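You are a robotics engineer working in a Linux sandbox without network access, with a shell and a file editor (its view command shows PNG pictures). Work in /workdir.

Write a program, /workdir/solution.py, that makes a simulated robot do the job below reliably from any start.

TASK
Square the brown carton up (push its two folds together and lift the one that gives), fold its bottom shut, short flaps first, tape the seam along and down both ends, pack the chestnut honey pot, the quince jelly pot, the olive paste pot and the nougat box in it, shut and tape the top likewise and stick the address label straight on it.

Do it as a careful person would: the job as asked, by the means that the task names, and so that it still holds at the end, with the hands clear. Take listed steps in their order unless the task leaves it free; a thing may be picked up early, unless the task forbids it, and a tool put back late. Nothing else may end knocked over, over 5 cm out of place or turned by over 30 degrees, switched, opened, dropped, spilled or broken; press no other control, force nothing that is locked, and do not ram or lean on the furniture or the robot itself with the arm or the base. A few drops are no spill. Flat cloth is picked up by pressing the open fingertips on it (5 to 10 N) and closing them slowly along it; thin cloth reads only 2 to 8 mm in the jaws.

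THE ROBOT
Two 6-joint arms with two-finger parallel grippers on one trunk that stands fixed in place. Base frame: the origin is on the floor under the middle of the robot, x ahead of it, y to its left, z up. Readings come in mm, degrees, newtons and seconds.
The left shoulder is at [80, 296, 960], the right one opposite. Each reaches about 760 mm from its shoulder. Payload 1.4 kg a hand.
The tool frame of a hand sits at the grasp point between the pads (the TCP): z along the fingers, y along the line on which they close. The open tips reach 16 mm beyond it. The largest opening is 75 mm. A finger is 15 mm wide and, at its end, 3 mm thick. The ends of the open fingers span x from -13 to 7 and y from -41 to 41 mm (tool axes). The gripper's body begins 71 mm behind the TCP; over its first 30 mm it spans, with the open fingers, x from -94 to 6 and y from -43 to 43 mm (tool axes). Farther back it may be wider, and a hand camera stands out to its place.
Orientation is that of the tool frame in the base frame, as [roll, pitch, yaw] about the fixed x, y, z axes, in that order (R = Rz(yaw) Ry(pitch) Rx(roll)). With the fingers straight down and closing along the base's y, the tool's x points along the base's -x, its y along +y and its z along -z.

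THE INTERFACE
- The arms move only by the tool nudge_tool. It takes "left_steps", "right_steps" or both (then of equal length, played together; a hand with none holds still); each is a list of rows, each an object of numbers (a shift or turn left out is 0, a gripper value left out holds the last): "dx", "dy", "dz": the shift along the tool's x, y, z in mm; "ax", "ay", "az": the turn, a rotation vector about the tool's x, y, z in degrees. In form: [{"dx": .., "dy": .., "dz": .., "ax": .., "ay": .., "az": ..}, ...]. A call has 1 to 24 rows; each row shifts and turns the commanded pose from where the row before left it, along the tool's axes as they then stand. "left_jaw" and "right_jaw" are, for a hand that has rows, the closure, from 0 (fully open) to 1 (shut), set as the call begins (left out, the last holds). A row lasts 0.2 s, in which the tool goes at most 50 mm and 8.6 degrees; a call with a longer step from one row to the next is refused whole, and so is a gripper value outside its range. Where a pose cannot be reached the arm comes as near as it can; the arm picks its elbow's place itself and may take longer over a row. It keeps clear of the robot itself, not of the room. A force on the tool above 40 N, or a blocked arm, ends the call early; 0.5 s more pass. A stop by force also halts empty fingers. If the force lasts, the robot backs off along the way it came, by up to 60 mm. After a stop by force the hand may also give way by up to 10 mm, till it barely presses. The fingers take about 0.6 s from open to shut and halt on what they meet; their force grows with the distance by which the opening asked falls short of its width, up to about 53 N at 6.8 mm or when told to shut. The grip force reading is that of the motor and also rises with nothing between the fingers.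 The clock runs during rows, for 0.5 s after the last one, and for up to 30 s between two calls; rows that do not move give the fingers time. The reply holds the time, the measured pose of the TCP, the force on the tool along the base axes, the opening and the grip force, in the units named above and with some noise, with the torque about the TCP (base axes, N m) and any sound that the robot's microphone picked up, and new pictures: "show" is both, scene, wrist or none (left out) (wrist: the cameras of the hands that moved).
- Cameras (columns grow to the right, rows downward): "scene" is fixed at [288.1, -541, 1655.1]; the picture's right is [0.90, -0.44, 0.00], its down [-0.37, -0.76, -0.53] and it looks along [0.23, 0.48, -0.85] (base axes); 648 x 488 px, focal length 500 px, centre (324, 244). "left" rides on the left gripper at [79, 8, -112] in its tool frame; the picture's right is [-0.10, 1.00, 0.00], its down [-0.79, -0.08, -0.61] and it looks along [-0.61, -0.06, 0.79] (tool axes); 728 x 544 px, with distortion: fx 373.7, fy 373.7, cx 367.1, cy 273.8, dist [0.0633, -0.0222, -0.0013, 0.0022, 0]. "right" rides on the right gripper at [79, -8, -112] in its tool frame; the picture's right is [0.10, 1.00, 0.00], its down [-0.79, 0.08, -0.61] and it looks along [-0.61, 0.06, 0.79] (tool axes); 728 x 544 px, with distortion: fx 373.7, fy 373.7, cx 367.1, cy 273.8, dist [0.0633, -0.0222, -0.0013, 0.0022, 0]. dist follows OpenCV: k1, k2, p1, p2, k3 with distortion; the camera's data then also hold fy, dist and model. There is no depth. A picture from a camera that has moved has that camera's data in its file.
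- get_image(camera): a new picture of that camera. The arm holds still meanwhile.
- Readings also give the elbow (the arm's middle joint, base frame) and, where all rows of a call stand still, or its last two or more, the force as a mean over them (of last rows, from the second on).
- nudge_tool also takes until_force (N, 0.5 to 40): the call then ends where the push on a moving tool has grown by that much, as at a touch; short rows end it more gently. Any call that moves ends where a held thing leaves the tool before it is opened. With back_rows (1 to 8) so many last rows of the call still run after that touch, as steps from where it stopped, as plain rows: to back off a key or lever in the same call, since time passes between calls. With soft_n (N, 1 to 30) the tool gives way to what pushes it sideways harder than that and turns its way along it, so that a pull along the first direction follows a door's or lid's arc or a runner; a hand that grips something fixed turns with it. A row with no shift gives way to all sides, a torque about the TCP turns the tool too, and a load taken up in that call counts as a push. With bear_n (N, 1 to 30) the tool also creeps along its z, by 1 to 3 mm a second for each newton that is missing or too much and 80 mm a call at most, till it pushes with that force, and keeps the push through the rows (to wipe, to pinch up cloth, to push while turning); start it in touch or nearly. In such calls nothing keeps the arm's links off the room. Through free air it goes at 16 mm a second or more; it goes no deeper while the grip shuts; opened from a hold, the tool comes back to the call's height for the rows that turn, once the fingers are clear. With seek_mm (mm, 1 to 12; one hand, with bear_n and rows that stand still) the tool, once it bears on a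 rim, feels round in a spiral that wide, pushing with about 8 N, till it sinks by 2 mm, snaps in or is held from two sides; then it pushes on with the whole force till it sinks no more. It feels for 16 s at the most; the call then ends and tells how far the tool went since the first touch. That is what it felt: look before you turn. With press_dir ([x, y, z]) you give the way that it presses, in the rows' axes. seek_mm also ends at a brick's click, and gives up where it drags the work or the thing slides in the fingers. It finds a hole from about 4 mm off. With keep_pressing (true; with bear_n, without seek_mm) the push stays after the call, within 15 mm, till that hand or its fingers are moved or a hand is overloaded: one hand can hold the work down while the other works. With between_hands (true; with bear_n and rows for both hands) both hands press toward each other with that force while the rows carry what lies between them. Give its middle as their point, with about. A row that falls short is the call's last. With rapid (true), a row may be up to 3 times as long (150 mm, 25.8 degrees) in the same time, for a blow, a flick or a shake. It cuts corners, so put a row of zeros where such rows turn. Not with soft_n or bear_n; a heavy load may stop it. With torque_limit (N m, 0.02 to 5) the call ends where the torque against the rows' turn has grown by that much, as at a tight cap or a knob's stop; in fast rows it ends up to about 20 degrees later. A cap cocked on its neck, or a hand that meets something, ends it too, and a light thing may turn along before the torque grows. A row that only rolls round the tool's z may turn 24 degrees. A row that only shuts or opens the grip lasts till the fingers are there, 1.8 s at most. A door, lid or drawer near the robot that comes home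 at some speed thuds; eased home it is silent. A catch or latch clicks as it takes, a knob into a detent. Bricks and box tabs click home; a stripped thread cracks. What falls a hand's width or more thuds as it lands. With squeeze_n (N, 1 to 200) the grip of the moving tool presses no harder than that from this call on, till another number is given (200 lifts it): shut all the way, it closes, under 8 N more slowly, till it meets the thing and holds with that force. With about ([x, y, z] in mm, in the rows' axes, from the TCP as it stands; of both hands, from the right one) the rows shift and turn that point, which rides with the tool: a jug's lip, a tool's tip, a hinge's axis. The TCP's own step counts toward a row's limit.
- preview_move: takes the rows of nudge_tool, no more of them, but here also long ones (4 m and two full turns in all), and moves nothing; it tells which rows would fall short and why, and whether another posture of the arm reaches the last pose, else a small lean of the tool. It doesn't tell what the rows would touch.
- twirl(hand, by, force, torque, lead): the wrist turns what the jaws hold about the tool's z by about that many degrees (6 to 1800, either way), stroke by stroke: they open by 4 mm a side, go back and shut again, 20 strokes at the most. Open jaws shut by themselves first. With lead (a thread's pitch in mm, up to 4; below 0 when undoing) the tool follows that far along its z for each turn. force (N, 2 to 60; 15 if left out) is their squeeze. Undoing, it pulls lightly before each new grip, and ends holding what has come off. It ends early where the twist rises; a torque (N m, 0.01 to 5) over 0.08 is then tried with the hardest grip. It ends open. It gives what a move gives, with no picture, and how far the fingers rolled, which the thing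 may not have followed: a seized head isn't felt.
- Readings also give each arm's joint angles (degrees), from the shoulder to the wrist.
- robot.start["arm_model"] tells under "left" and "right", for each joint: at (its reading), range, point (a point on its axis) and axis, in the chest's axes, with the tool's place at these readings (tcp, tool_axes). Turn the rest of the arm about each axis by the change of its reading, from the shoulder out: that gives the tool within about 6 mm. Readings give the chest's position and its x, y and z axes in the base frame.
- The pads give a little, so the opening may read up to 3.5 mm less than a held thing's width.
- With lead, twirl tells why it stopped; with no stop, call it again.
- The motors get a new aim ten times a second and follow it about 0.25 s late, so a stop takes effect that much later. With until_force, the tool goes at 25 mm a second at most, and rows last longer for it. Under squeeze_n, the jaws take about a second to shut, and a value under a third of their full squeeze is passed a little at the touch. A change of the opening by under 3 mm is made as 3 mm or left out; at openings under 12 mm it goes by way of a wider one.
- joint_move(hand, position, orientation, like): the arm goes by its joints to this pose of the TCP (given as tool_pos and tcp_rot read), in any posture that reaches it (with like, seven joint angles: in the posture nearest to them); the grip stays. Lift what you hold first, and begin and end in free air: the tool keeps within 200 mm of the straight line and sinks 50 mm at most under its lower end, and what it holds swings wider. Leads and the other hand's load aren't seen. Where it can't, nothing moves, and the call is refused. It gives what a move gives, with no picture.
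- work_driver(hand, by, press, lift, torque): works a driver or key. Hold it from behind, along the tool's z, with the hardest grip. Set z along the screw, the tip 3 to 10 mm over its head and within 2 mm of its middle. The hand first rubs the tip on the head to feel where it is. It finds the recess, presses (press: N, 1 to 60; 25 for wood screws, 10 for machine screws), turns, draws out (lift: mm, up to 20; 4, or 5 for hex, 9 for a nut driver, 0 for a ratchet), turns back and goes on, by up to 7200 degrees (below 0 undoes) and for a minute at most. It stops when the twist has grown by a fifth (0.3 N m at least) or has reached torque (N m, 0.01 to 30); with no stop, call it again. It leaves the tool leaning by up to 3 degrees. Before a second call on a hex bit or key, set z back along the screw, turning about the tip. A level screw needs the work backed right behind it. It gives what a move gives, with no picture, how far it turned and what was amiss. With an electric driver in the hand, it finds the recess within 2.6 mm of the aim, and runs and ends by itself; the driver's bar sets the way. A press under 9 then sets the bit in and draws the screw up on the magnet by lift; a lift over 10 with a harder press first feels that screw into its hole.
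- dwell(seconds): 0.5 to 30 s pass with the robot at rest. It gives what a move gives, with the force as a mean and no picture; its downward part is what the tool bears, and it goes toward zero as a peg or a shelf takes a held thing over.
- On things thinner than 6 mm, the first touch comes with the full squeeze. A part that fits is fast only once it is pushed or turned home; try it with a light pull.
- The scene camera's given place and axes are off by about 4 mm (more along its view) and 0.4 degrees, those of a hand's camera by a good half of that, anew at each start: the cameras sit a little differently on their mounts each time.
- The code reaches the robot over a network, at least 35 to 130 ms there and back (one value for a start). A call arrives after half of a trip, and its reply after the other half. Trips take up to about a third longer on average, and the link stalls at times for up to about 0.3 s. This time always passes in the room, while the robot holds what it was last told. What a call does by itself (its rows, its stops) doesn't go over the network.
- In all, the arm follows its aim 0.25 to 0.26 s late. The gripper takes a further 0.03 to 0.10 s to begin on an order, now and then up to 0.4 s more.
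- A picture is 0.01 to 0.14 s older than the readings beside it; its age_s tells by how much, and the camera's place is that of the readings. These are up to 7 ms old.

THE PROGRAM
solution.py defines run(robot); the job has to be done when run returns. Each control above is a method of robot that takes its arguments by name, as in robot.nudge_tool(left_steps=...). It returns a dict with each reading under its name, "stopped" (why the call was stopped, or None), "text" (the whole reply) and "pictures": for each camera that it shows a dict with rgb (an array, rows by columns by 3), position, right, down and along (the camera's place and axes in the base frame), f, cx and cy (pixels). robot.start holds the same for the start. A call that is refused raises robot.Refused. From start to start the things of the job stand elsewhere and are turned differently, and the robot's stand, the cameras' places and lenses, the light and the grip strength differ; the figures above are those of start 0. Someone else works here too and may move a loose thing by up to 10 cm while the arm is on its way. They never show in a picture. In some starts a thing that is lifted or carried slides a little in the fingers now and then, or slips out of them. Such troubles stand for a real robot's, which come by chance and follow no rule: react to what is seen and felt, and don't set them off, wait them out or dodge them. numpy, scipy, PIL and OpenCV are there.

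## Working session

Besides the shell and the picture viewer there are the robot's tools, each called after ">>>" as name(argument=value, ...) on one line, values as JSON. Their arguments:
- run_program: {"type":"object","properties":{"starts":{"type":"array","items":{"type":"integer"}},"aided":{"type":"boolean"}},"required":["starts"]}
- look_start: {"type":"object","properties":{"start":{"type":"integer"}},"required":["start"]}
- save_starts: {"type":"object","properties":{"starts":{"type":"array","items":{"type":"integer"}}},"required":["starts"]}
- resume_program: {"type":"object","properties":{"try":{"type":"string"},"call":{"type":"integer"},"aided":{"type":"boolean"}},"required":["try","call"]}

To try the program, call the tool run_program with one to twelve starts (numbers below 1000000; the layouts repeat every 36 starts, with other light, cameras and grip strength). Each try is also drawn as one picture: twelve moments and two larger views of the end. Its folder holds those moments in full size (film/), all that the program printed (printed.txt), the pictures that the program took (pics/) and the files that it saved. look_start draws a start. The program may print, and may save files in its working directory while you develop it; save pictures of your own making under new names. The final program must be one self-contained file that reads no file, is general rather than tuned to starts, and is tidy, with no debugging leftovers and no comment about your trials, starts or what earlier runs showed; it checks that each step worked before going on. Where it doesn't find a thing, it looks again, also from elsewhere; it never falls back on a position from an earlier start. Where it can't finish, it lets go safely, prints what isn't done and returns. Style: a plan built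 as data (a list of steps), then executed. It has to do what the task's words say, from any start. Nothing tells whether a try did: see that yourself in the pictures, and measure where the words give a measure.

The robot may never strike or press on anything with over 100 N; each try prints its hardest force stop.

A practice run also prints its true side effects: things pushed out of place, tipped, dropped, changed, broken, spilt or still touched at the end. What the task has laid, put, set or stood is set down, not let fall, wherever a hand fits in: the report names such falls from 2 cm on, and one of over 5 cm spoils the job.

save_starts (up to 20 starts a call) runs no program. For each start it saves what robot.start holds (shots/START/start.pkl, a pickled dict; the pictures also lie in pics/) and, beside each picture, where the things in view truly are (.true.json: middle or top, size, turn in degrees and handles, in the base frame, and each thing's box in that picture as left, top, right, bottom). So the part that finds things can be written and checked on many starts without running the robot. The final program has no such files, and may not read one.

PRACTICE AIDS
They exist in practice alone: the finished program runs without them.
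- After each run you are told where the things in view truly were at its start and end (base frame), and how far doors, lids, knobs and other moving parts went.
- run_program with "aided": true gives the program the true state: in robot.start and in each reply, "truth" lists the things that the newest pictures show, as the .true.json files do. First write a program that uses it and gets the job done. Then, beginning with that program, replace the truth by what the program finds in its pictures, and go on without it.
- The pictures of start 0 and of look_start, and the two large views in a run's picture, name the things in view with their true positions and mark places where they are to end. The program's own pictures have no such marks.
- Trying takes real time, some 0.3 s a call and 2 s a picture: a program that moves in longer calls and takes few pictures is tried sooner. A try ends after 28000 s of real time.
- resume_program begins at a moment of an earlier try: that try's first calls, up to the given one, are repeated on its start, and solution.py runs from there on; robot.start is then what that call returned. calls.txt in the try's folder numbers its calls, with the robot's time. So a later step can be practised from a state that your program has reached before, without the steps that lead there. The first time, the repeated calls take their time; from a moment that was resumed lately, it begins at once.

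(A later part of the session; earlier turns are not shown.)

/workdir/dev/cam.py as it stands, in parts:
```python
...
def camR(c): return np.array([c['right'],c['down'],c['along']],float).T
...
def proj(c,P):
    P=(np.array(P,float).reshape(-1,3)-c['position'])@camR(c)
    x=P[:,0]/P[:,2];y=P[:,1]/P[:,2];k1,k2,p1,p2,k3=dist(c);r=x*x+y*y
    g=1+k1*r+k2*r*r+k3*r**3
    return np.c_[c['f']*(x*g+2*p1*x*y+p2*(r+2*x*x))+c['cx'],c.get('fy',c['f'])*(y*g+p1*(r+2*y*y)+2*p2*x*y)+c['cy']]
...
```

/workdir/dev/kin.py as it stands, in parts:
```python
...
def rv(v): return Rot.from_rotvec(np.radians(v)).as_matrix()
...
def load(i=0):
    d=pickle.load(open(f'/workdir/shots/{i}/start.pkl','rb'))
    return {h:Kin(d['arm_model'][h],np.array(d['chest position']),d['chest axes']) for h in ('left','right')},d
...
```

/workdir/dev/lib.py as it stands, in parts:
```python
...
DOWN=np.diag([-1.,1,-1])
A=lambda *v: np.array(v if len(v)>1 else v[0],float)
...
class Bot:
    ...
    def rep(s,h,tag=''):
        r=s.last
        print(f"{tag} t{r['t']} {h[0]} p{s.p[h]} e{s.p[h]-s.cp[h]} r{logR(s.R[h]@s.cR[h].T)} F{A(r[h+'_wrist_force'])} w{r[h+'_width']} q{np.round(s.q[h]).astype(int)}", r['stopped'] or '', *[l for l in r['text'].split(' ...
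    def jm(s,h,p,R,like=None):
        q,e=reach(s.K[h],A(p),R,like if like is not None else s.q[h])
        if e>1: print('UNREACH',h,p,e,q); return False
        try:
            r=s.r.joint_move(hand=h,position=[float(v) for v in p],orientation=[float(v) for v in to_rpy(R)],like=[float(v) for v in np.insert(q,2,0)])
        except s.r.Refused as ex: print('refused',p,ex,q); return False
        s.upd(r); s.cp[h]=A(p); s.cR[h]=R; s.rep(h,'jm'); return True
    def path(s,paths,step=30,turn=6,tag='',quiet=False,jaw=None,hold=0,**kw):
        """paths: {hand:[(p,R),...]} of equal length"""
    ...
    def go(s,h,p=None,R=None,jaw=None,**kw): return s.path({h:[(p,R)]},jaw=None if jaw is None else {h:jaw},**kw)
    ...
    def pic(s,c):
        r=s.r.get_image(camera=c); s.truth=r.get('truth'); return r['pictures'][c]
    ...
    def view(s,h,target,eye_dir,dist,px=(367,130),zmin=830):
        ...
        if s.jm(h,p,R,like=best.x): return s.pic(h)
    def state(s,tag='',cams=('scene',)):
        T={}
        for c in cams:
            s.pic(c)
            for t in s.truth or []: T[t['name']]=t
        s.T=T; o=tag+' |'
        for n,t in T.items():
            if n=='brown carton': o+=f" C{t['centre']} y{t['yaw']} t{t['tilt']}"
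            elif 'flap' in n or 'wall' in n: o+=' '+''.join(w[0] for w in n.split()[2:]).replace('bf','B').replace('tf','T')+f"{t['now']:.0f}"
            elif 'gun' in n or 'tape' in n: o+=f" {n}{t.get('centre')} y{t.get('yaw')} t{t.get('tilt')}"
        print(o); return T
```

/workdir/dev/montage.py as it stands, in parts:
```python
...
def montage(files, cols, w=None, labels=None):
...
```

>>> run_program(starts=[18], aided=true)

```text
start 18: the program ran to its end; ended at 24 s after 24 calls; force stops 0; side effects: none; picture: runs/007_start18/film.png
truly, at the start (base frame, mm): brown carton middle [395.0, -80.0, 722.0], turned -90.0 degrees; chestnut honey pot middle [276.0, 85.0, 753.0], turned 25.0 degrees; brown carton inside top [350.0, -80.0, 803.0], turned -90.0 degrees; quince jelly pot middle [301.0, 277.0, 753.0], turned -145.0 degrees; olive paste pot middle [395.0, 105.0, 753.0], turned -80.0 degrees; nougat box middle [421.0, 172.0, 755.0], turned 173.0 degrees; address label middle [510.0, 140.0, 795.0], turned -90.0 degrees; brown carton left bottom flap middle [308.0, -50.0, 728.0], turned to 0.0 degrees (shut 90.0, open 0.0); brown carton front bottom flap middle [304.0, -80.0, 722.0], turned to 0.0 degrees (shut 90.0, open 0.0); brown carton left wall middle [395.0, -50.0, 728.0], turned to 2.0 degrees (shut 90.0, open 0.0); brown carton back bottom flap middle [304.0, -240.0, 731.0], turned to 0.0 degrees (shut 90.0, open 0.0); brown carton back wall middle [395.0, -240.0, 731.0], turned to 178.0 degrees (shut 90.0, open 0.0); brown carton right bottom flap middle [307.0, -270.0, 725.0], turned to -0.0 degrees (shut 90.0, open 0.0); brown carton left top flap middle [482.0, -50.0, 728.0], turned to 0.0 degrees (shut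 90.0, open 0.0); brown carton front top flap middle [486.0, -80.0, 722.0], turned to 0.0 degrees (shut 90.0, open 0.0); brown carton right wall middle [395.0, -270.0, 725.0], turned to 2.0 degrees (shut 90.0, open 0.0)
truly, at the end (base frame, mm): brown carton middle [395.0, -80.0, 722.0], turned -90.0 degrees; chestnut honey pot middle [276.0, 85.0, 753.0], turned 25.0 degrees; brown carton inside top [350.0, -80.0, 803.0], turned -90.0 degrees; quince jelly pot middle [301.0, 277.0, 753.0], turned -145.0 degrees; olive paste pot middle [395.0, 105.0, 753.0], turned -80.0 degrees; nougat box middle [421.0, 172.0, 755.0], turned 173.0 degrees; address label middle [510.0, 140.0, 795.0], turned -90.0 degrees; brown carton left wall middle [395.0, -50.0, 728.0], turned to 2.0 degrees (shut 90.0, open 0.0); brown carton left top flap middle [482.0, -50.0, 728.0], turned to 0.0 degrees (shut 90.0, open 0.0); brown carton left bottom flap middle [308.0, -50.0, 728.0], turned to 0.0 degrees (shut 90.0, open 0.0); brown carton front top flap middle [486.0, -80.0, 722.0], turned to 0.0 degrees (shut 90.0, open 0.0); brown carton front bottom flap middle [304.0, -80.0, 722.0], turned to 0.0 degrees (shut 90.0, open 0.0); brown carton back wall middle [395.0, -240.0, 731.0], turned to 178.0 degrees (shut 90.0, open 0.0); label feeder middle [536.0, 140.0, 757.0], turned -90.0 degrees; brown carton right wall middle [395.0, -270.0, 725.0], turned to 2.0 degrees (shut 90.0, open 0.0); brown carton back bottom flap middle [304.0, -240.0, 731.0], turned to 0.0 degrees (shut 90.0, open 0.0)
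truly, parts that move: brown carton left bottom flap turns from 90 (shut) to 0 (open) degrees: 0 at the start, 0 to 0 on the way, 0 at the end; brown carton front bottom flap turns from 90 (shut) to 0 (open) degrees: 0 at the start, 0 to 0 on the way, 0 at the end; brown carton left wall turns from 90 (shut) to 0 (open) degrees: 2 at the start, 2 to 2 on the way, 2 at the end; brown carton back bottom flap turns from 90 (shut) to 0 (open) degrees: 0 at the start, 0 to 0 on the way, 0 at the end; brown carton back wall turns from 90 (shut) to 0 (open) degrees: 178 at the start, 178 to 178 on the way, 178 at the end; brown carton right bottom flap turns from 90 (shut) to 0 (open) degrees: -0 at the start, -0 to -0 on the way, -0 at the end; brown carton left top flap turns from 90 (shut) to 0 (open) degrees: 0 at the start, 0 to 0 on the way, 0 at the end; brown carton front top flap turns from 90 (shut) to 0 (open) degrees: 0 at the start, 0 to 0 on the way, 0 at the end
1.5] r[-0.4 -0.4 -0.5] F[-3.5  1.7  1.3] w0.0 q[26 47 96 25 66 29] 
fold t12.9 r p[ 389.3 -343.3  749.4] e[-1.2 -3.3 -0.5] r[-0.6 -0.1  0.3] F[ 4.1 -1.9 -2.4] w0.0 q[-17  47  98  43  67 -19] 
fold | C[395.0, -80.0, 722.0] y-90.0 t0 rw2 lw2 bw178 rB-0 lT0 lB0 red tape gun[419.0, -466.0, 749.0] y10.0 t0 bB0 bT0
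 t14.1 r p[ 391.4 -340.8  765. ] e[ 2.1 -4.1 -1.7] r[-0.9 -0.8  0.3] F[ 2.3 -0.8 -2.5] w0.0 q[-16  44  99  44  66 -19] 
 t14.1 l p[394.9  37.2 761.3] e[0.5 0.5 1.5] r[-0.4 -0.4 -0.5] F[-3.5  2.2  0.7] w0.0 q[26 47 96 25 66 29] 
8 | C[395.0, -80.0, 722.0] y-90.0 t0 rw2 lw2 bw178 rB-0 lT0 lB0 red tape gun[419.0, -466.0, 749.0] y10.0 t0 bB0 bT0
 t15.3 r p[ 391.1 -337.8  783.4] e[ 1.8 -5.  -2.4] r[-0.9 -1.   0.3] F[ 3.2 -2.1 -1.6] w0.0 q[-16  41  99  47  66 -18] 
 t15.3 l p[394.9  37.2 761.3] e[0.5 0.5 1.5] r[-0.4 -0.4 -0.5] F[-3.7  2.5  1.8] w0.0 q[26 47 96 25 66 29] 
15 | C[395.0, -80.0, 722.0] y-90.0 t0 rw2 lw2 bw178 rB-0 rT-0 lT0 lB0 red tape gun[419.0, -466.0, 749.0] y10.0 t0 bB0
 t16.7 r p[ 391.7 -328.3  807.8] e[ 2.4 -5.  -4.2] r[-1.  -0.8  0.3] F[ 0.  -1.5 -2.3] w0.0 q[-14  38  98  50  66 -17] 
 t16.7 l p[394.9  37.2 761.3] e[0.5 0.5 1.5] r[-0.4 -0.4 -0.5] F[-3.   2.   0.9] w0.0 q[26 47 96 25 66 29] 
25 | C[395.0, -80.0, 722.0] y-90.0 t0 lw2 rw2 bw178 lT0 lB0 rB-0 rT-0 bB0 bT0
 t18.5 r p[ 390.8 -304.4  843.2] e[ 1.5 -3.5 -4. ] r[-1.2 -0.9  0.4] F[ 1.9 -1.7 -1.6] w0.0 q[-11  32  98  54  66 -13] 
 t18.5 l p[394.9  37.2 761.3] e[0.5 0.5 1.5] r[-0.4 -0.4 -0.5] F[-3.3  1.8  1.8] w0.0 q[26 47 96 25 66 29] 
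40 | C[395.0, -80.0, 722.0] y-90.0 t0 lw2 rw2 lT0 bw178 lB0 rB-0 fT0 rT-0 fB0
 t20.3 r p[ 388.4 -274.   870. ] e[-0.9 -3.9 -5.5] r[-1.4 -0.6  0.4] F[ 0.1 -1.3 -1.7] w0.0 q[-6 28 98 57 66 -8] 
 t20.3 l p[394.9  37.2 761.3] e[0.5 0.5 1.5] r[-0.4 -0.4 -0.5] F[-4.2  2.6  1.2] w0.0 q[26 47 96 25 66 29] 
55 | C[395.0, -80.0, 722.0] y-90.0 t0 lw2 lT0 lB0 bw178 rw2 fT0 fB0 bB0 rB-0
 t22.1 r p[ 391.2 -236.   890.4] e[ 1.9 -3.  -4.4] r[-1.4 -0.7  0.4] F[-0.2 -1.  -1.5] w0.0 q[ 0 26 96 58 66 -2] 
 t22.1 l p[394.9  37.2 761.3] e[0.5 0.5 1.5] r[-0.4 -0.4 -0.5] F[-3.   1.3  0.2] w0.0 q[26 47 96 25 66 29] 
70 | C[395.0, -80.0, 722.0] y-90.0 t0 lw2 lT0 lB0 fT0 fB0 bw178 rw2 bB0
 t23.9 r p[ 388.5 -195.2  900.8] e[-0.8 -3.  -3. ] r[-1.2 -0.1  0.4] F[-0.2  0.  -1.6] w0.0 q[ 6 25 95 58 66  5] 
 t23.9 l p[394.9  37.2 761.3] e[0.5 0.5 1.5] r[-0.4 -0.4 -0.5] F[-4.1  1.3  0.9] w0.0 q[26 47 96 25 66 29] 
85 | C[395.0, -80.0, 722.0] y-90.0 t0 lw2 lT0 lB0 fT0 fB0 bw178 rw2 bB0
```

```bash
cd /workdir; head -12 runs/007_start18/printed.txt | cut -c1-330
```

```text
 t3.2 l p[391.5  64.8 859.8] e[-3.5  4.8 -0.2] r[1.  0.6 0.4] F[-3.9  1.5  0.4] w0.0 q[24 34 92 44 68 26] 
 t3.2 r p[ 398.1 -383.1  859.3] e[ 3.1 -3.1 -0.7] r[-1.5 -0.4 -0.9] F[-2.8  2.1 -0.4] w0.0 q[-22  38  85  65  68 -22] 
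 t4.5 l p[391.3  51.9 762.8] e[-3.7  2.9  2.8] r[ 0.2  0.7 -0.4] F[-2.2  0.6  2.5] w0.0 q[25 46 97 27 67 27] 
 t4.5 r p[ 389.5 -372.2  763.7] e[-5.5 -0.2  3.7] r[-0.4  0.6  0.6] F[-0.4 -0.6  1.3] w0.0 q[-20  47  94  49  67 -23] 
touch t5.9 l p[394.4  46.7 758.8] e[-0.6 -2.3 38.8] r[-1.2  0.5  0.2] F[-2.3 -0.4  3.3] w0.0 q[25 46 97 25 66 28] stopped in row 4 (left hand): the force on the tool changed by as much as was asked; the commanded pose now lies on the row's line, as far along as the tool got stopped in row 4 (left hand): the force on the tool cha
 t6.6 l p[394.4  46.9 759.2] e[ 0.   0.2 -0.6] r[0. 0. 0.] F[ 4.9 -2.1 -1.3] w0.0 q[25 46 97 25 66 28] 
touch t8.2 r p[ 390.5 -370.   748.9] e[-4.5  2.  28.9] r[0.3 0.3 0.6] F[ 4.2 -2.  -2.5] w0.0 q[-20  49  94  47  67 -23] stopped in row 5 (right hand): the force on the tool changed by as much as was asked; the commanded pose now lies on the row's line, as far along as the tool got stopped in row 5 (right hand): the force on the 
 t9.0 r p[ 392.  -370.9  749.1] e[ 1.5 -0.9 -0.8] r[-0.2 -0.2  0. ] F[-0.1  0.8 -1.4] w0.0 q[-20  49  94  46  67 -23] 
down | C[395.0, -80.0, 722.0] y-90.0 t0 lw2 red tape gun[419.0, -466.0, 749.0] y10.0 t0 bw178 rB-0 lB0 lT0 bB0 bT0 fB0
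 t10.4 l p[394.9  37.3 761.3] e[0.5 0.6 1.5] r[-0.4 -0.4 -0.5] F[-3.5  1.7  1.3] w0.0 q[26 47 96 25 66 29] 
fold t12.9 r p[ 389.3 -343.3  749.4] e[-1.2 -3.3 -0.5] r[-0.6 -0.1  0.3] F[ 4.1 -1.9 -2.4] w0.0 q[-17  47  98  43  67 -19] 
fold | C[395.0, -80.0, 722.0] y-90.0 t0 rw2 lw2 bw178 rB-0 lT0 lB0 red tape gun[419.0, -466.0, 749.0] y10.0 t0 bB0 bT0
```

```bash
cd /workdir; python3 - <<'E'
s=open('dev/lib.py').read()
s=s.replace("""r['stopped'] or '', *[l for l in r['text'].split('\\n') if not l.startswith(('left_','right_','t:','chest','left joints','right joints'))][:3])""","""(r['stopped'] or '')[:90], *[l[:140] for l in r['text'].split('\\n') if not l.startswith(('left_','right_','t:','chest','left joints','right joints','stopped'))][:3])""")
s=s.replace("""            elif 'gun' in n or 'tape' in n:""","""            elif ('gun' in n and gun) or ('tape' in n and 'gun' not in n):""").replace("def state(s,tag='',cams=('scene',)):","def state(s,tag='',cams=('scene',),gun=False):")
s=s.replace("for n,t in T.items():\n            if n=='brown carton'","for n,t in sorted(T.items(),key=lambda k:(k[0].split()[-2:],k[0])):\n            if n=='brown carton'")
open('dev/lib.py','w').write(s)
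E
cat > solution.py <<'E'
import sys; sys.path.insert(0,'/workdir/dev')
from lib import *
def run(robot):
    b=Bot(robot); L,R_='left','right'
    RL=rv([-25,0,0])@DOWN; RR=rv([25,0,0])@DOWN
    b.path({L:[([395,60,860],RL)],R_:[([395,-380,860],RR)]},jaw={L:1,R_:1},quiet=True)
    b.path({L:[([395,52,760],RL)],R_:[([395,-374,760],RR)]},quiet=True)
    for z in (738,730,722,735):
        b.path({L:[([395,52,z],RL)],R_:[([395,-374,z],RR)]},step=8,hold=2)
    b.go(L,[395,34,735],step=5)
    for y in (-356,-346): b.go(R_,[395,y,735],step=5)
    b.state('fold')
    p0=b.cp[R_].copy()
    for th in (8,15,25,40,55,70,85):
        t=np.radians(th)
        b.go(R_,p0+A(0,160*(1-np.cos(t))+5,160*np.sin(t)-5),step=8); b.state(str(th))
E
```

```text
(no output)
```

>>> run_program(starts=[18], aided=true)

```text
start 18: the program ran to its end; ended at 25 s after 24 calls; force stops 4, the hardest at 56 N; side effects: pk label feed is still touched; picture: runs/008_start18/film.png
truly, at the start (base frame, mm): brown carton middle [395.0, -80.0, 722.0], turned -90.0 degrees; chestnut honey pot middle [276.0, 85.0, 753.0], turned 25.0 degrees; brown carton inside top [350.0, -80.0, 803.0], turned -90.0 degrees; quince jelly pot middle [301.0, 277.0, 753.0], turned -145.0 degrees; olive paste pot middle [395.0, 105.0, 753.0], turned -80.0 degrees; nougat box middle [421.0, 172.0, 755.0], turned 173.0 degrees; address label middle [510.0, 140.0, 795.0], turned -90.0 degrees; brown carton left bottom flap middle [308.0, -50.0, 728.0], turned to 0.0 degrees (shut 90.0, open 0.0); brown carton front bottom flap middle [304.0, -80.0, 722.0], turned to 0.0 degrees (shut 90.0, open 0.0); brown carton left wall middle [395.0, -50.0, 728.0], turned to 2.0 degrees (shut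 90.0, open 0.0); brown carton back bottom flap middle [304.0, -240.0, 731.0], turned to 0.0 degrees (shut 90.0, open 0.0); brown carton back wall middle [395.0, -240.0, 731.0], turned to 178.0 degrees (shut 90.0, open 0.0); brown carton right bottom flap middle [307.0, -270.0, 725.0], turned to -0.0 degrees (shut 90.0, open 0.0); brown carton left top flap middle [482.0, -50.0, 728.0], turned to 0.0 degrees (shut 90.0, open 0.0); brown carton front top flap middle [486.0, -80.0, 722.0], turned to 0.0 degrees (shut 90.0, open 0.0); brown carton right wall middle [395.0, -270.0, 725.0], turned to 2.0 degrees (shut 90.0, open 0.0)
truly, at the end (base frame, mm): brown carton middle [394.0, -77.0, 722.0], turned -90.0 degrees; chestnut honey pot middle [276.0, 85.0, 753.0], turned 25.0 degrees; brown carton inside top [350.0, -77.0, 803.0], turned -90.0 degrees; quince jelly pot middle [301.0, 277.0, 753.0], turned -145.0 degrees; olive paste pot middle [395.0, 105.0, 753.0], turned -80.0 degrees; nougat box middle [421.0, 172.0, 755.0], turned 173.0 degrees; address label middle [510.0, 140.0, 795.0], turned -90.0 degrees; brown carton left wall middle [394.0, -47.0, 728.0], turned to 2.0 degrees (shut 90.0, open 0.0); brown carton left bottom flap middle [306.0, -47.0, 728.0], turned to 0.0 degrees (shut 90.0, open 0.0); brown carton left top flap middle [481.0, -46.0, 728.0], turned to 0.0 degrees (shut 90.0, open 0.0); brown carton front bottom flap middle [303.0, -77.0, 722.0], turned to -0.0 degrees (shut 90.0, open 0.0); brown carton front top flap middle [485.0, -76.0, 722.0], turned to -0.0 degrees (shut 90.0, open 0.0); brown carton back wall middle [395.0, -237.0, 731.0], turned to 178.0 degrees (shut 90.0, open 0.0); brown carton right wall middle [396.0, -267.0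, 725.0], turned to 2.0 degrees (shut 90.0, open 0.0); label feeder middle [536.0, 140.0, 757.0], turned -90.0 degrees; brown carton back bottom flap middle [304.0, -237.0, 731.0], turned to 0.0 degrees (shut 90.0, open 0.0)
truly, parts that move: brown carton left bottom flap turns from 90 (shut) to 0 (open) degrees: 0 at the start, 0 to 0 on the way, 0 at the end; brown carton front bottom flap turns from 90 (shut) to 0 (open) degrees: 0 at the start, 0 to 0 on the way, -0 at the end; brown carton left wall turns from 90 (shut) to 0 (open) degrees: 2 at the start, 2 to 2 on the way, 2 at the end; brown carton back bottom flap turns from 90 (shut) to 0 (open) degrees: 0 at the start, 0 to 0 on the way, 0 at the end; brown carton back wall turns from 90 (shut) to 0 (open) degrees: 178 at the start, 178 to 178 on the way, 178 at the end; brown carton right bottom flap turns from 90 (shut) to 0 (open) degrees: -0 at the start, -0 to -0 on the way, 0 at the end; brown carton left top flap turns from 90 (shut) to 0 (open) degrees: 0 at the start, 0 to 0 on the way, 0 at the end; brown carton front top flap turns from 90 (shut) to 0 (open) degrees: 0 at the start, 0 to 0 on the way, -0 at the end
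ar: 3, the hardest at 56 N
 t10.0 r p[ 389.6 -364.   745.2] e[-5.4 10.  10.2] r[ 3.4  1.1 -0.1] F[-0.5  0.2  5.3] w0.0 q[-21  51  93  48  64 -23] stopped in row 6 (left hand): the force on the tool passed its limit at 48 N (the readings stops so far: 3, the hardest at 56 N
 t11.5 l p[390.6  43.3 760.7] e[-4.4  9.3 25.7] r[ 0.7  1.3 -0.1] F[-3.1  1.6 13.3] w0.0 q[26 47 95 27 65 28] stopped in row 5 (left hand): the force on the tool passed its limit at 48 N (the readings stops so far: 4, the hardest at 56 N
 t12.6 r p[ 391.  -356.8  742.5] e[-4.  -0.8  7.5] r[0.7 0.7 0.3] F[-4.3 -2.4 11.4] w0.0 q[-20  52  92  48  63 -22]  stops so far: 4, the hardest at 56 N
 t13.6 r p[ 392.3 -346.7  740.2] e[-2.7 -0.7  5.2] r[0.5 0.4 0.5] F[ 0.1 -2.5 10.3] w0.0 q[-18  52  94  46  63 -21]  stops so far: 4, the hardest at 56 N
fold | bw178 bB0 lB0 rB0 C[395.0, -78.0, 726.0] y-90.0 t2 lw2 rw2 bT0 lT0
 t14.8 r p[ 396.2 -340.1  750.7] e[ 1.2 -0.7 -1.6] r[ 0.  -0.4  0.4] F[ 3.3 -2.1 -1.8] w0.0 q[-17  49  94  46  63 -20]  stops so far: 4, the hardest at 56 N
8 | bw178 bB0 lB0 rB0 C[394.0, -77.0, 722.0] y-90.0 t0 lw2 rw2 bT0 lT0
 t15.9 r p[ 396.6 -336.8  769. ] e[ 1.6 -1.3 -2.4] r[-0.1 -0.5  0.4] F[ 1.  -0.6 -1.7] w0.0 q[-17  47  95  48  63 -19]  stops so far: 4, the hardest at 56 N
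15 | bw178 bB0 lB0 rB0 C[394.0, -77.0, 722.0] y-90.0 t0 lw2 rw2 bT0 lT0
 t17.4 r p[ 395.8 -328.6  793.8] e[ 0.8 -2.6 -3.8] r[-0.2 -0.4  0.4] F[ 1.4 -0.6 -2.2] w0.0 q[-16  43  95  51  63 -18]  stops so far: 4, the hardest at 56 N
25 | bw178 bB0 lB0 rB0 C[394.0, -77.0, 722.0] y-90.0 t0 lw2 rw2 bT0 lT0 rT0
 t19.1 r p[ 395.2 -306.1  829. ] e[ 0.2 -2.5 -3.8] r[-0.6 -0.4  0.5] F[ 2.2 -1.7 -1.9] w0.0 q[-12  37  96  55  63 -14]  stops so far: 4, the hardest at 56 N
40 | bw178 bB0 lB0 rB0 C[394.0, -77.0, 722.0] y-90.0 t0 lw2 rw2 bT0 lT0 rT0
 t20.9 r p[ 395.3 -275.3  857.8] e[ 0.3 -2.5 -3.3] r[-0.6 -0.3  0.6] F[ 0.8 -0.2 -2.4] w0.0 q[-8 33 96 57 63 -9]  stops so far: 4, the hardest at 56 N
55 | bw178 fB-0 lB0 rB0 C[394.0, -77.0, 722.0] y-90.0 t0 lw2 rw2 fT-0 lT0 rT0
 t22.7 r p[ 395.4 -238.3  877.5] e[ 0.4 -2.6 -2.9] r[-0.6 -0.3  0.6] F[ 0.5 -0.2 -3. ] w0.0 q[-2 30 96 57 62 -3]  stops so far: 4, the hardest at 56 N
70 | bw178 bB0 fB-0 lB0 C[394.0, -77.0, 722.0] y-90.0 t0 lw2 rw2 bT0 fT-0 lT0
 t24.5 r p[ 392.1 -197.4  886.9] e[-2.9 -2.5 -2.5] r[-0.6  0.3  0.6] F[ 0.6 -1.  -1.6] w0.0 q[ 4 28 96 56 62  4]  stops so far: 4, the hardest at 56 N
85 | bw178 bB0 fB-0 lB0 C[394.0, -77.0, 722.0] y-90.0 t0 lw2 rw2 fT-0 lT0
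```

```bash
cd /workdir; head -12 runs/008_start18/printed.txt | cut -c1-130; ls runs/008_start18/pics | head -20; cat > solution.py <<'E'
import sys; sys.path.insert(0,'/workdir/dev')
from lib import *
def run(robot):
    b=Bot(robot); L,R_='left','right'
    b.jm(R_,[300,-300,950],DOWN)
    out=[]
    for roll in (0,90,-45):
      b.jm(L,[330,100,900],rv([0,0,roll])@DOWN)
      for jaw in (0,1):
        b.go(L,jaw=jaw,hold=4,quiet=True)
        if not out:
            b.view(R_,[350,100,960],[0.1,1,0],400,zmin=860)
        out.append((b.pic(R_),b.p[L],b.R[L]))
    pickle.dump(out,open('hand.pkl','wb'))
E
```

```text
 t6.1 l p[391.4  48.9 753.1] e[-3.6 -3.1 15.1] r[-1.3  1.5  0.2] F[-11.1   4.5  30.3] w0.0 q[25 47 97 25 66 28] 
 t6.1 r p[ 389.8 -369.   744.5] e[-5.2  5.   6.5] r[1.5 0.8 0.3] F[-4.4  2.5  6.7] w0.0 q[-21  50  93  47  66 -23] 
 t7.0 l p[392.8  44.8 759. ] e[-2.2 -7.2 29. ] r[-2.3  1.3 -0.1] F[-5.5  2.3 12.7] w0.0 q[25 47 97 25 65 28] stopped in row 3 (lef
 t7.0 r p[ 389.2 -365.   745.5] e[-5.8  9.  15.5] r[2.9 1.3 0.1] F[ 2.6 -1.3  1.6] w0.0 q[-21  51  93  48  64 -23] stopped in row 
 t8.4 l p[392.3  44.6 759.4] e[-2.7 -7.4 37.4] r[-2.5  1.5 -0.2] F[-5.3  3.2 14.6] w0.0 q[25 47 97 25 65 28] stopped in row 5 (lef
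 t8.4 r p[ 389.4 -363.1  744.9] e[-5.6 10.9 22.9] r[3.4 1.1 0.1] F[-0.3  0.4  1.7] w0.0 q[-21  51  93  48  64 -23] stopped in row 
 t10.0 l p[392.6  44.7 758.9] e[-2.4 -7.3 23.9] r[-2.5  1.2 -0.3] F[-7.7  2.4 14.7] w0.0 q[25 47 97 25 65 28] stopped in row 6 (le
 t10.0 r p[ 389.6 -364.   745.2] e[-5.4 10.  10.2] r[ 3.4  1.1 -0.1] F[-0.5  0.2  5.3] w0.0 q[-21  51  93  48  64 -23] stopped in 
 t11.5 l p[390.6  43.3 760.7] e[-4.4  9.3 25.7] r[ 0.7  1.3 -0.1] F[-3.1  1.6 13.3] w0.0 q[26 47 95 27 65 28] stopped in row 5 (le
 t12.6 r p[ 391.  -356.8  742.5] e[-4.  -0.8  7.5] r[0.7 0.7 0.3] F[-4.3 -2.4 11.4] w0.0 q[-20  52  92  48  63 -22]  stops so far:
 t13.6 r p[ 392.3 -346.7  740.2] e[-2.7 -0.7  5.2] r[0.5 0.4 0.5] F[ 0.1 -2.5 10.3] w0.0 q[-18  52  94  46  63 -21]  stops so far:
fold | bw178 bB0 lB0 rB0 C[395.0, -78.0, 726.0] y-90.0 t2 lw2 rw2 bT0 lT0
000_left.json
000_left.png
000_right.json
000_right.png
000_scene.json
000_scene.png
012_scene.json
012_scene.png
014_scene.json
014_scene.png
016_scene.json
016_scene.png
018_scene.json
018_scene.png
020_scene.json
020_scene.png
022_scene.json
022_scene.png
024_scene.json
024_scene.png
```

>>> run_program(starts=[2])

```text
start 2: the program ran to its end; ended at 18 s after 17 calls; force stops 0; side effects: none; picture: runs/009_start2/film.png
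truly, at the start (base frame, mm): brown carton middle [445.0, -230.0, 722.0], turned -90.0 degrees; chestnut honey pot middle [449.0, 18.0, 753.0], turned 155.0 degrees; brown carton inside top [400.0, -230.0, 803.0], turned -90.0 degrees; quince jelly pot middle [357.0, 73.0, 753.0], turned -109.0 degrees; olive paste pot middle [455.0, 130.0, 753.0], turned 30.0 degrees; nougat box middle [476.0, -73.0, 755.0], turned 83.0 degrees; address label middle [560.0, -10.0, 795.0], turned -90.0 degrees; brown carton left bottom flap middle [357.0, -200.0, 728.0], turned to 0.0 degrees (shut 90.0, open 0.0); brown carton front bottom flap middle [354.0, -230.0, 722.0], turned to 0.0 degrees (shut 90.0, open 0.0); brown carton left wall middle [445.0, -200.0, 728.0], turned to 2.0 degrees (shut 90.0, open 0.0); brown carton back bottom flap middle [354.0, -390.0, 731.0], turned to 0.0 degrees (shut 90.0, open 0.0); brown carton left top flap middle [532.0, -200.0, 728.0], turned to 0.0 degrees (shut 90.0, open 0.0); brown carton front top flap middle [536.0, -230.0, 722.0], turned to 0.0 degrees (shut 90.0, open 0.0); brown carton right bottom flap middle [357.0, -420.0, 725.0], turned to -0.0 degrees (shut 90.0, open 0.0); brown carton back wall middle [445.0, -390.0, 731.0], turned to 178.0 degrees (shut 90.0, open 0.0); brown carton right wall middle [445.0, -420.0, 725.0], turned to 2.0 degrees (shut 90.0, open 0.0)
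truly, at the end (base frame, mm): brown carton middle [445.0, -230.0, 722.0], turned -90.0 degrees; chestnut honey pot middle [449.0, 18.0, 753.0], turned 155.0 degrees; brown carton inside top [400.0, -230.0, 803.0], turned -90.0 degrees; quince jelly pot middle [357.0, 73.0, 753.0], turned -109.0 degrees; olive paste pot middle [455.0, 130.0, 753.0], turned 30.0 degrees; nougat box middle [476.0, -73.0, 755.0], turned 83.0 degrees; address label middle [560.0, -10.0, 795.0], turned -90.0 degrees; brown carton left bottom flap middle [357.0, -200.0, 728.0], turned to 0.0 degrees (shut 90.0, open 0.0); brown carton front bottom flap middle [354.0, -230.0, 722.0], turned to 0.0 degrees (shut 90.0, open 0.0); brown carton left wall middle [445.0, -200.0, 728.0], turned to 2.0 degrees (shut 90.0, open 0.0); label feeder middle [586.0, -10.0, 757.0], turned -90.0 degrees; brown carton back bottom flap middle [354.0, -390.0, 731.0], turned to 0.0 degrees (shut 90.0, open 0.0); brown carton left top flap middle [532.0, -200.0, 728.0], turned to 0.0 degrees (shut 90.0, open 0.0); brown carton front top flap middle [536.0, -230.0, 722.0], turned to 0.0 degrees (shut 90.0, open 0.0); brown carton back wall middle [445.0, -390.0, 731.0], turned to 178.0 degrees (shut 90.0, open 0.0); brown carton right bottom flap middle [357.0, -420.0, 725.0], turned to -0.0 degrees (shut 90.0, open 0.0)
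truly, parts that move: brown carton left bottom flap turns from 90 (shut) to 0 (open) degrees: 0 at the start, 0 to 0 on the way, 0 at the end; brown carton front bottom flap turns from 90 (shut) to 0 (open) degrees: 0 at the start, 0 to 0 on the way, 0 at the end; brown carton left wall turns from 90 (shut) to 0 (open) degrees: 2 at the start, 2 to 2 on the way, 2 at the end; brown carton back bottom flap turns from 90 (shut) to 0 (open) degrees: 0 at the start, 0 to 0 on the way, 0 at the end; brown carton left top flap turns from 90 (shut) to 0 (open) degrees: 0 at the start, 0 to 0 on the way, 0 at the end; brown carton front top flap turns from 90 (shut) to 0 (open) degrees: 0 at the start, 0 to 0 on the way, 0 at the end; brown carton right bottom flap turns from 90 (shut) to 0 (open) degrees: -0 at the start, -0 to -0 on the way, -0 at the end; brown carton back wall turns from 90 (shut) to 0 (open) degrees: 178 at the start, 178 to 178 on the way, 178 at the end
jm t1.1 r p[ 296.5 -297.9  950.8] e[-3.5  2.1  0.8] r[ 0.   0.9 -1.7] F[ 3.5 -0.2  0.8] w75.0 q[  0   3 108  70  90   2] 
jm t2.1 l p[322.8 102.4 903.7] e[-7.2  2.4  3.7] r[0.8 1.5 1.4] F[0.  0.9 1.1] w75.0 q[33 24 94 64 90 34] 
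jm t5.4 r p[ 301.3 -171.8  989.1] e[ -3.8  -5.7 -11.3] r[-2.2  5.7 -2.8] F[ 1.3 -1.2  0.3] w75.0 q[ -3 -23 140  34  22 -71] 
UNREACH left [330, 100, 900] 7.19386347271952 [ 30.   11.4 110.5  58.1  90.  118. ]
jm t13.3 l p[328.5  96.4 900.5] e[-1.5 -3.6  0.5] r[-0.4 -0.3  3.3] F[-0.2  0.   0.7] w0.0 q[38 25 91 63 90 -4]
```

```bash
cd /workdir; cat > dev/hand.py <<'E'
from lib import *
def box(x0,x1,y0,y1,z0,z1): return np.array([[x,y,z] for x in (x0,x1) for y in (y0,y1) for z in (z0,z1)],float)
def handparts(width,h='left'):
    w=width/2; sg=1 if h=='left' else -1; P=[]
    for s in (-1,1):
        P.append(np.array([[x,s*(w+y),16] for x in (-10,6) for y in (0,3)]+[[x,s*(w+y),-55] for x in (-80,6) for y in (0,24)],float))
    P.append(box(-94,6,-45,45,-101,-62))
    P.append(box(-76,-12,-32,32,-200,-101))
    P.append(box(-12,100,sg*8-8,sg*8+8,-135,-119))
    P.append(box(75,112,sg*8-18,sg*8+18,-145,-106))
    return P
E
cat > dev/t5.py <<'E'
import sys; sys.path.insert(0,'/workdir/dev')
from hand import *; from montage import montage
D=pickle.load(open('runs/009_start2/hand.pkl','rb')); ims=[]
for k in (0,1,4,5):
    c,p,R=D[k]; im=(255*(c['rgb'][:,:,::-1]/255.)**0.5).astype(np.uint8); im=cv2.resize(im,None,fx=2,fy=2,interpolation=cv2.INTER_CUBIC)
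    for B in handparts(0 if k%2 else 75):
        cv2.polylines(im,[cv2.convexHull((proj(c,B@R.T+p)*2).astype(np.int32))],True,(0,255,255),1)
    ims.append(im[:640,400:1100].copy())
cv2.imwrite('v/a.png',montage(ims,2))
E
python3 dev/t5.py
```

```text
(no output)
```

View /workdir/v/a.png

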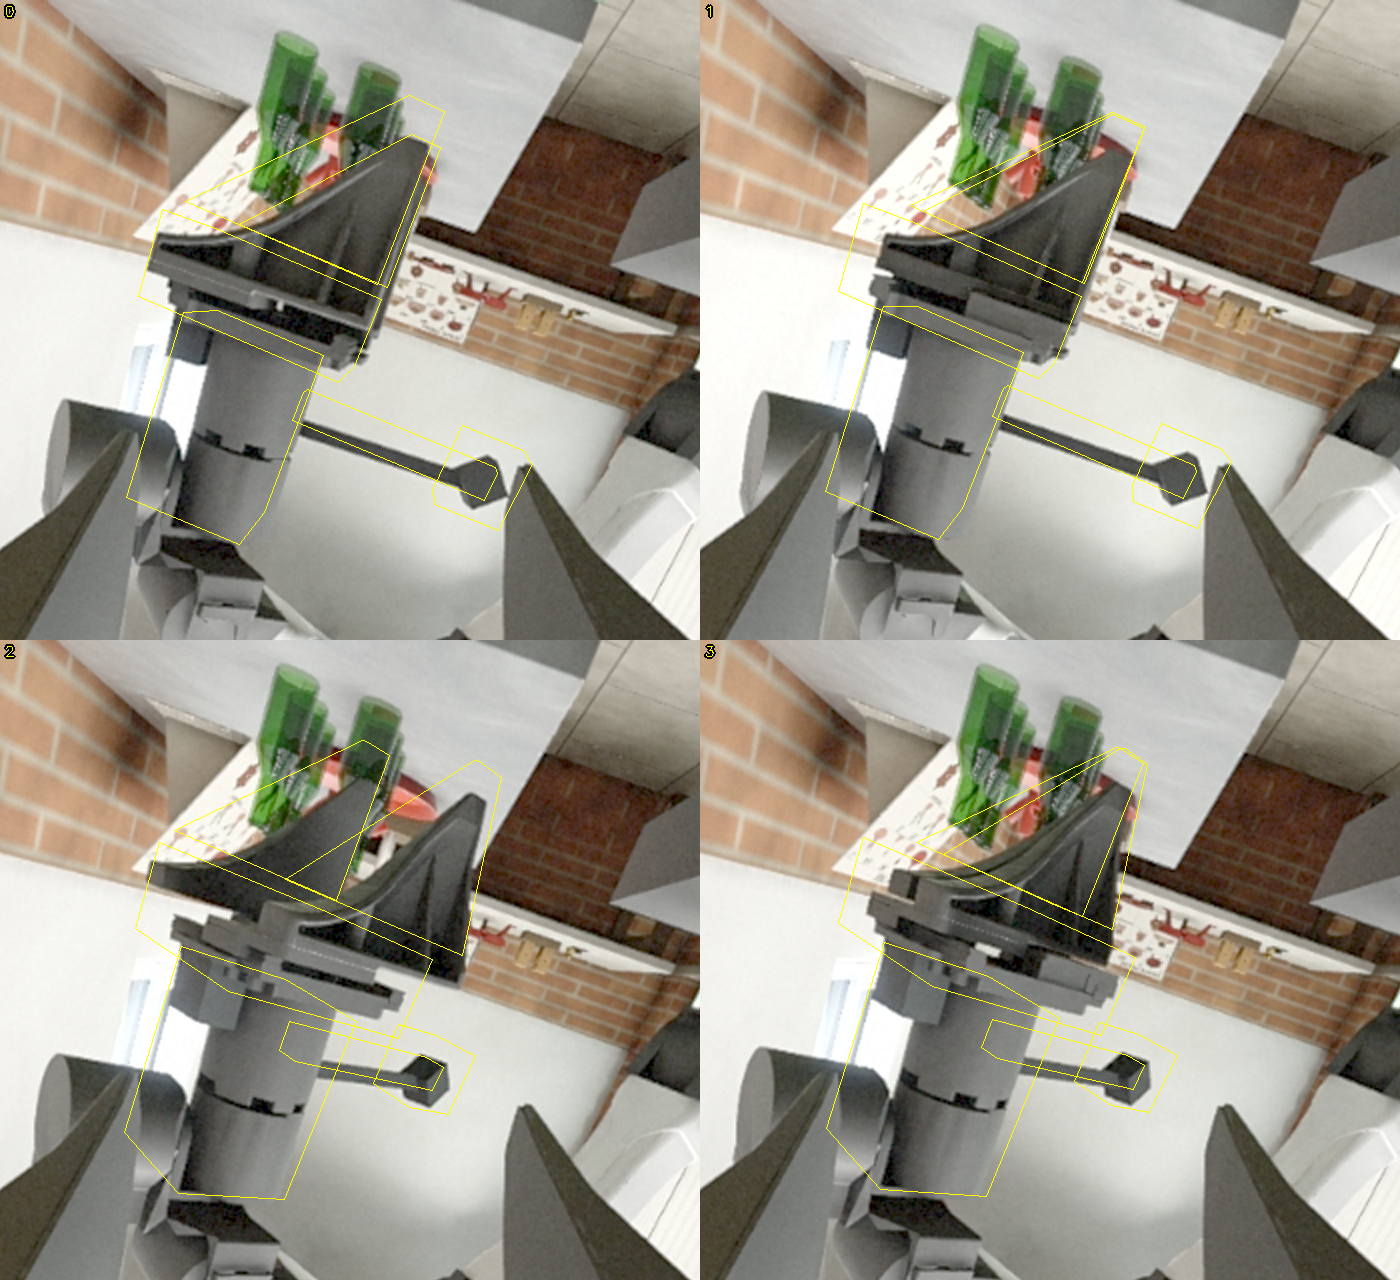

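```bash
cd /workdir; cat > dev/t6.py <<'E'
import sys; sys.path.insert(0,'/workdir/dev')
from fit import *; from montage import montage
np.set_printoptions(precision=2)
for run in ('006_start2','006_start27'):
  D=pickle.load(open(f'runs/{run}/cal2.pkl','rb'))
  for h in ('right','left'):
    e=np.array([d['qc']-d['q'] for d in D['data'] if d['h']==h])
    print(run,h,'jm',np.percentile(e[::2],[10,90],axis=0).ravel(),'\n     nudge',np.percentile(e[1::2],[10,90],axis=0).ravel())
ims=[]
for h in ('right','left'):
  for i in (0,1,2,3):
    d=pickle.load(open(f'shots/{i}/start.pkl','rb')); c=d['pictures'][h]; p=A(d[h+'_tool_pos']); R=rpy(d[h+'_tcp_rot'])
    im=(255*(c['rgb'][:,:,::-1]/255.)**0.6).astype(np.uint8); im=cv2.resize(im,None,fx=2,fy=2,interpolation=cv2.INTER_CUBIC)
    for s in (-1,1):
        for P in ([7,37.5,16],[-13,37.5,16],[0,37.5,0],[0,37.5,10]):
            cv2.circle(im,tuple((proj(c,R@(A(P)*[1,s,1])+p)[0]*2+.5).astype(int)),2,(0,255,255),-1)
    ims.append(im[380:600,480:1000].copy())
    if i==0: print(R.T@(c['position']-p),R.T@camR(c))
cv2.imwrite('v/a.png',montage(ims,2))
E
python3 dev/t6.py
```

```text
006_start2 right jm [-0.14 -0.24 -0.45 -0.89 -2.57 -3.31  0.1   0.44  0.25  1.06  1.29  3.49] 
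     nudge [-0.13 -0.38 -0.22 -0.73 -0.56 -0.66  0.29  0.09  0.46  0.64  0.71  0.48]
006_start2 left jm [-0.11 -0.48 -0.39 -2.82 -1.28 -3.1   0.11  0.34  0.51  2.04  0.92  3.31] 
     nudge [-0.12 -0.43 -0.25 -1.16 -0.63 -0.79  0.12  0.23  0.36  0.97  0.55  0.64]
006_start27 right jm [-0.18 -0.37 -0.51 -1.19 -2.43 -2.85  0.02  0.34  0.02  2.25  1.18  3.29] 
     nudge [-0.06 -0.39 -0.21 -0.98 -0.35 -0.52  0.18  0.22  0.29  0.74  0.78  0.58]
006_start27 left jm [-0.08 -0.4  -0.29 -2.06 -1.12 -2.81  0.13  0.31  0.48  2.81  1.24  2.93] 
     nudge [-0.15 -0.34 -0.75 -0.29 -0.71 -0.28  0.12  0.58  0.07  1.48  0.71  0.65]
[  79.98   -6.93 -112.49] [[ 0.1  -0.79 -0.61]
 [ 1.    0.08  0.06]
 [-0.   -0.61  0.79]]
[  79.49    8.1  -112.8 ] [[-0.1  -0.79 -0.61]
 [ 1.   -0.08 -0.06]
 [-0.   -0.61  0.79]]
```

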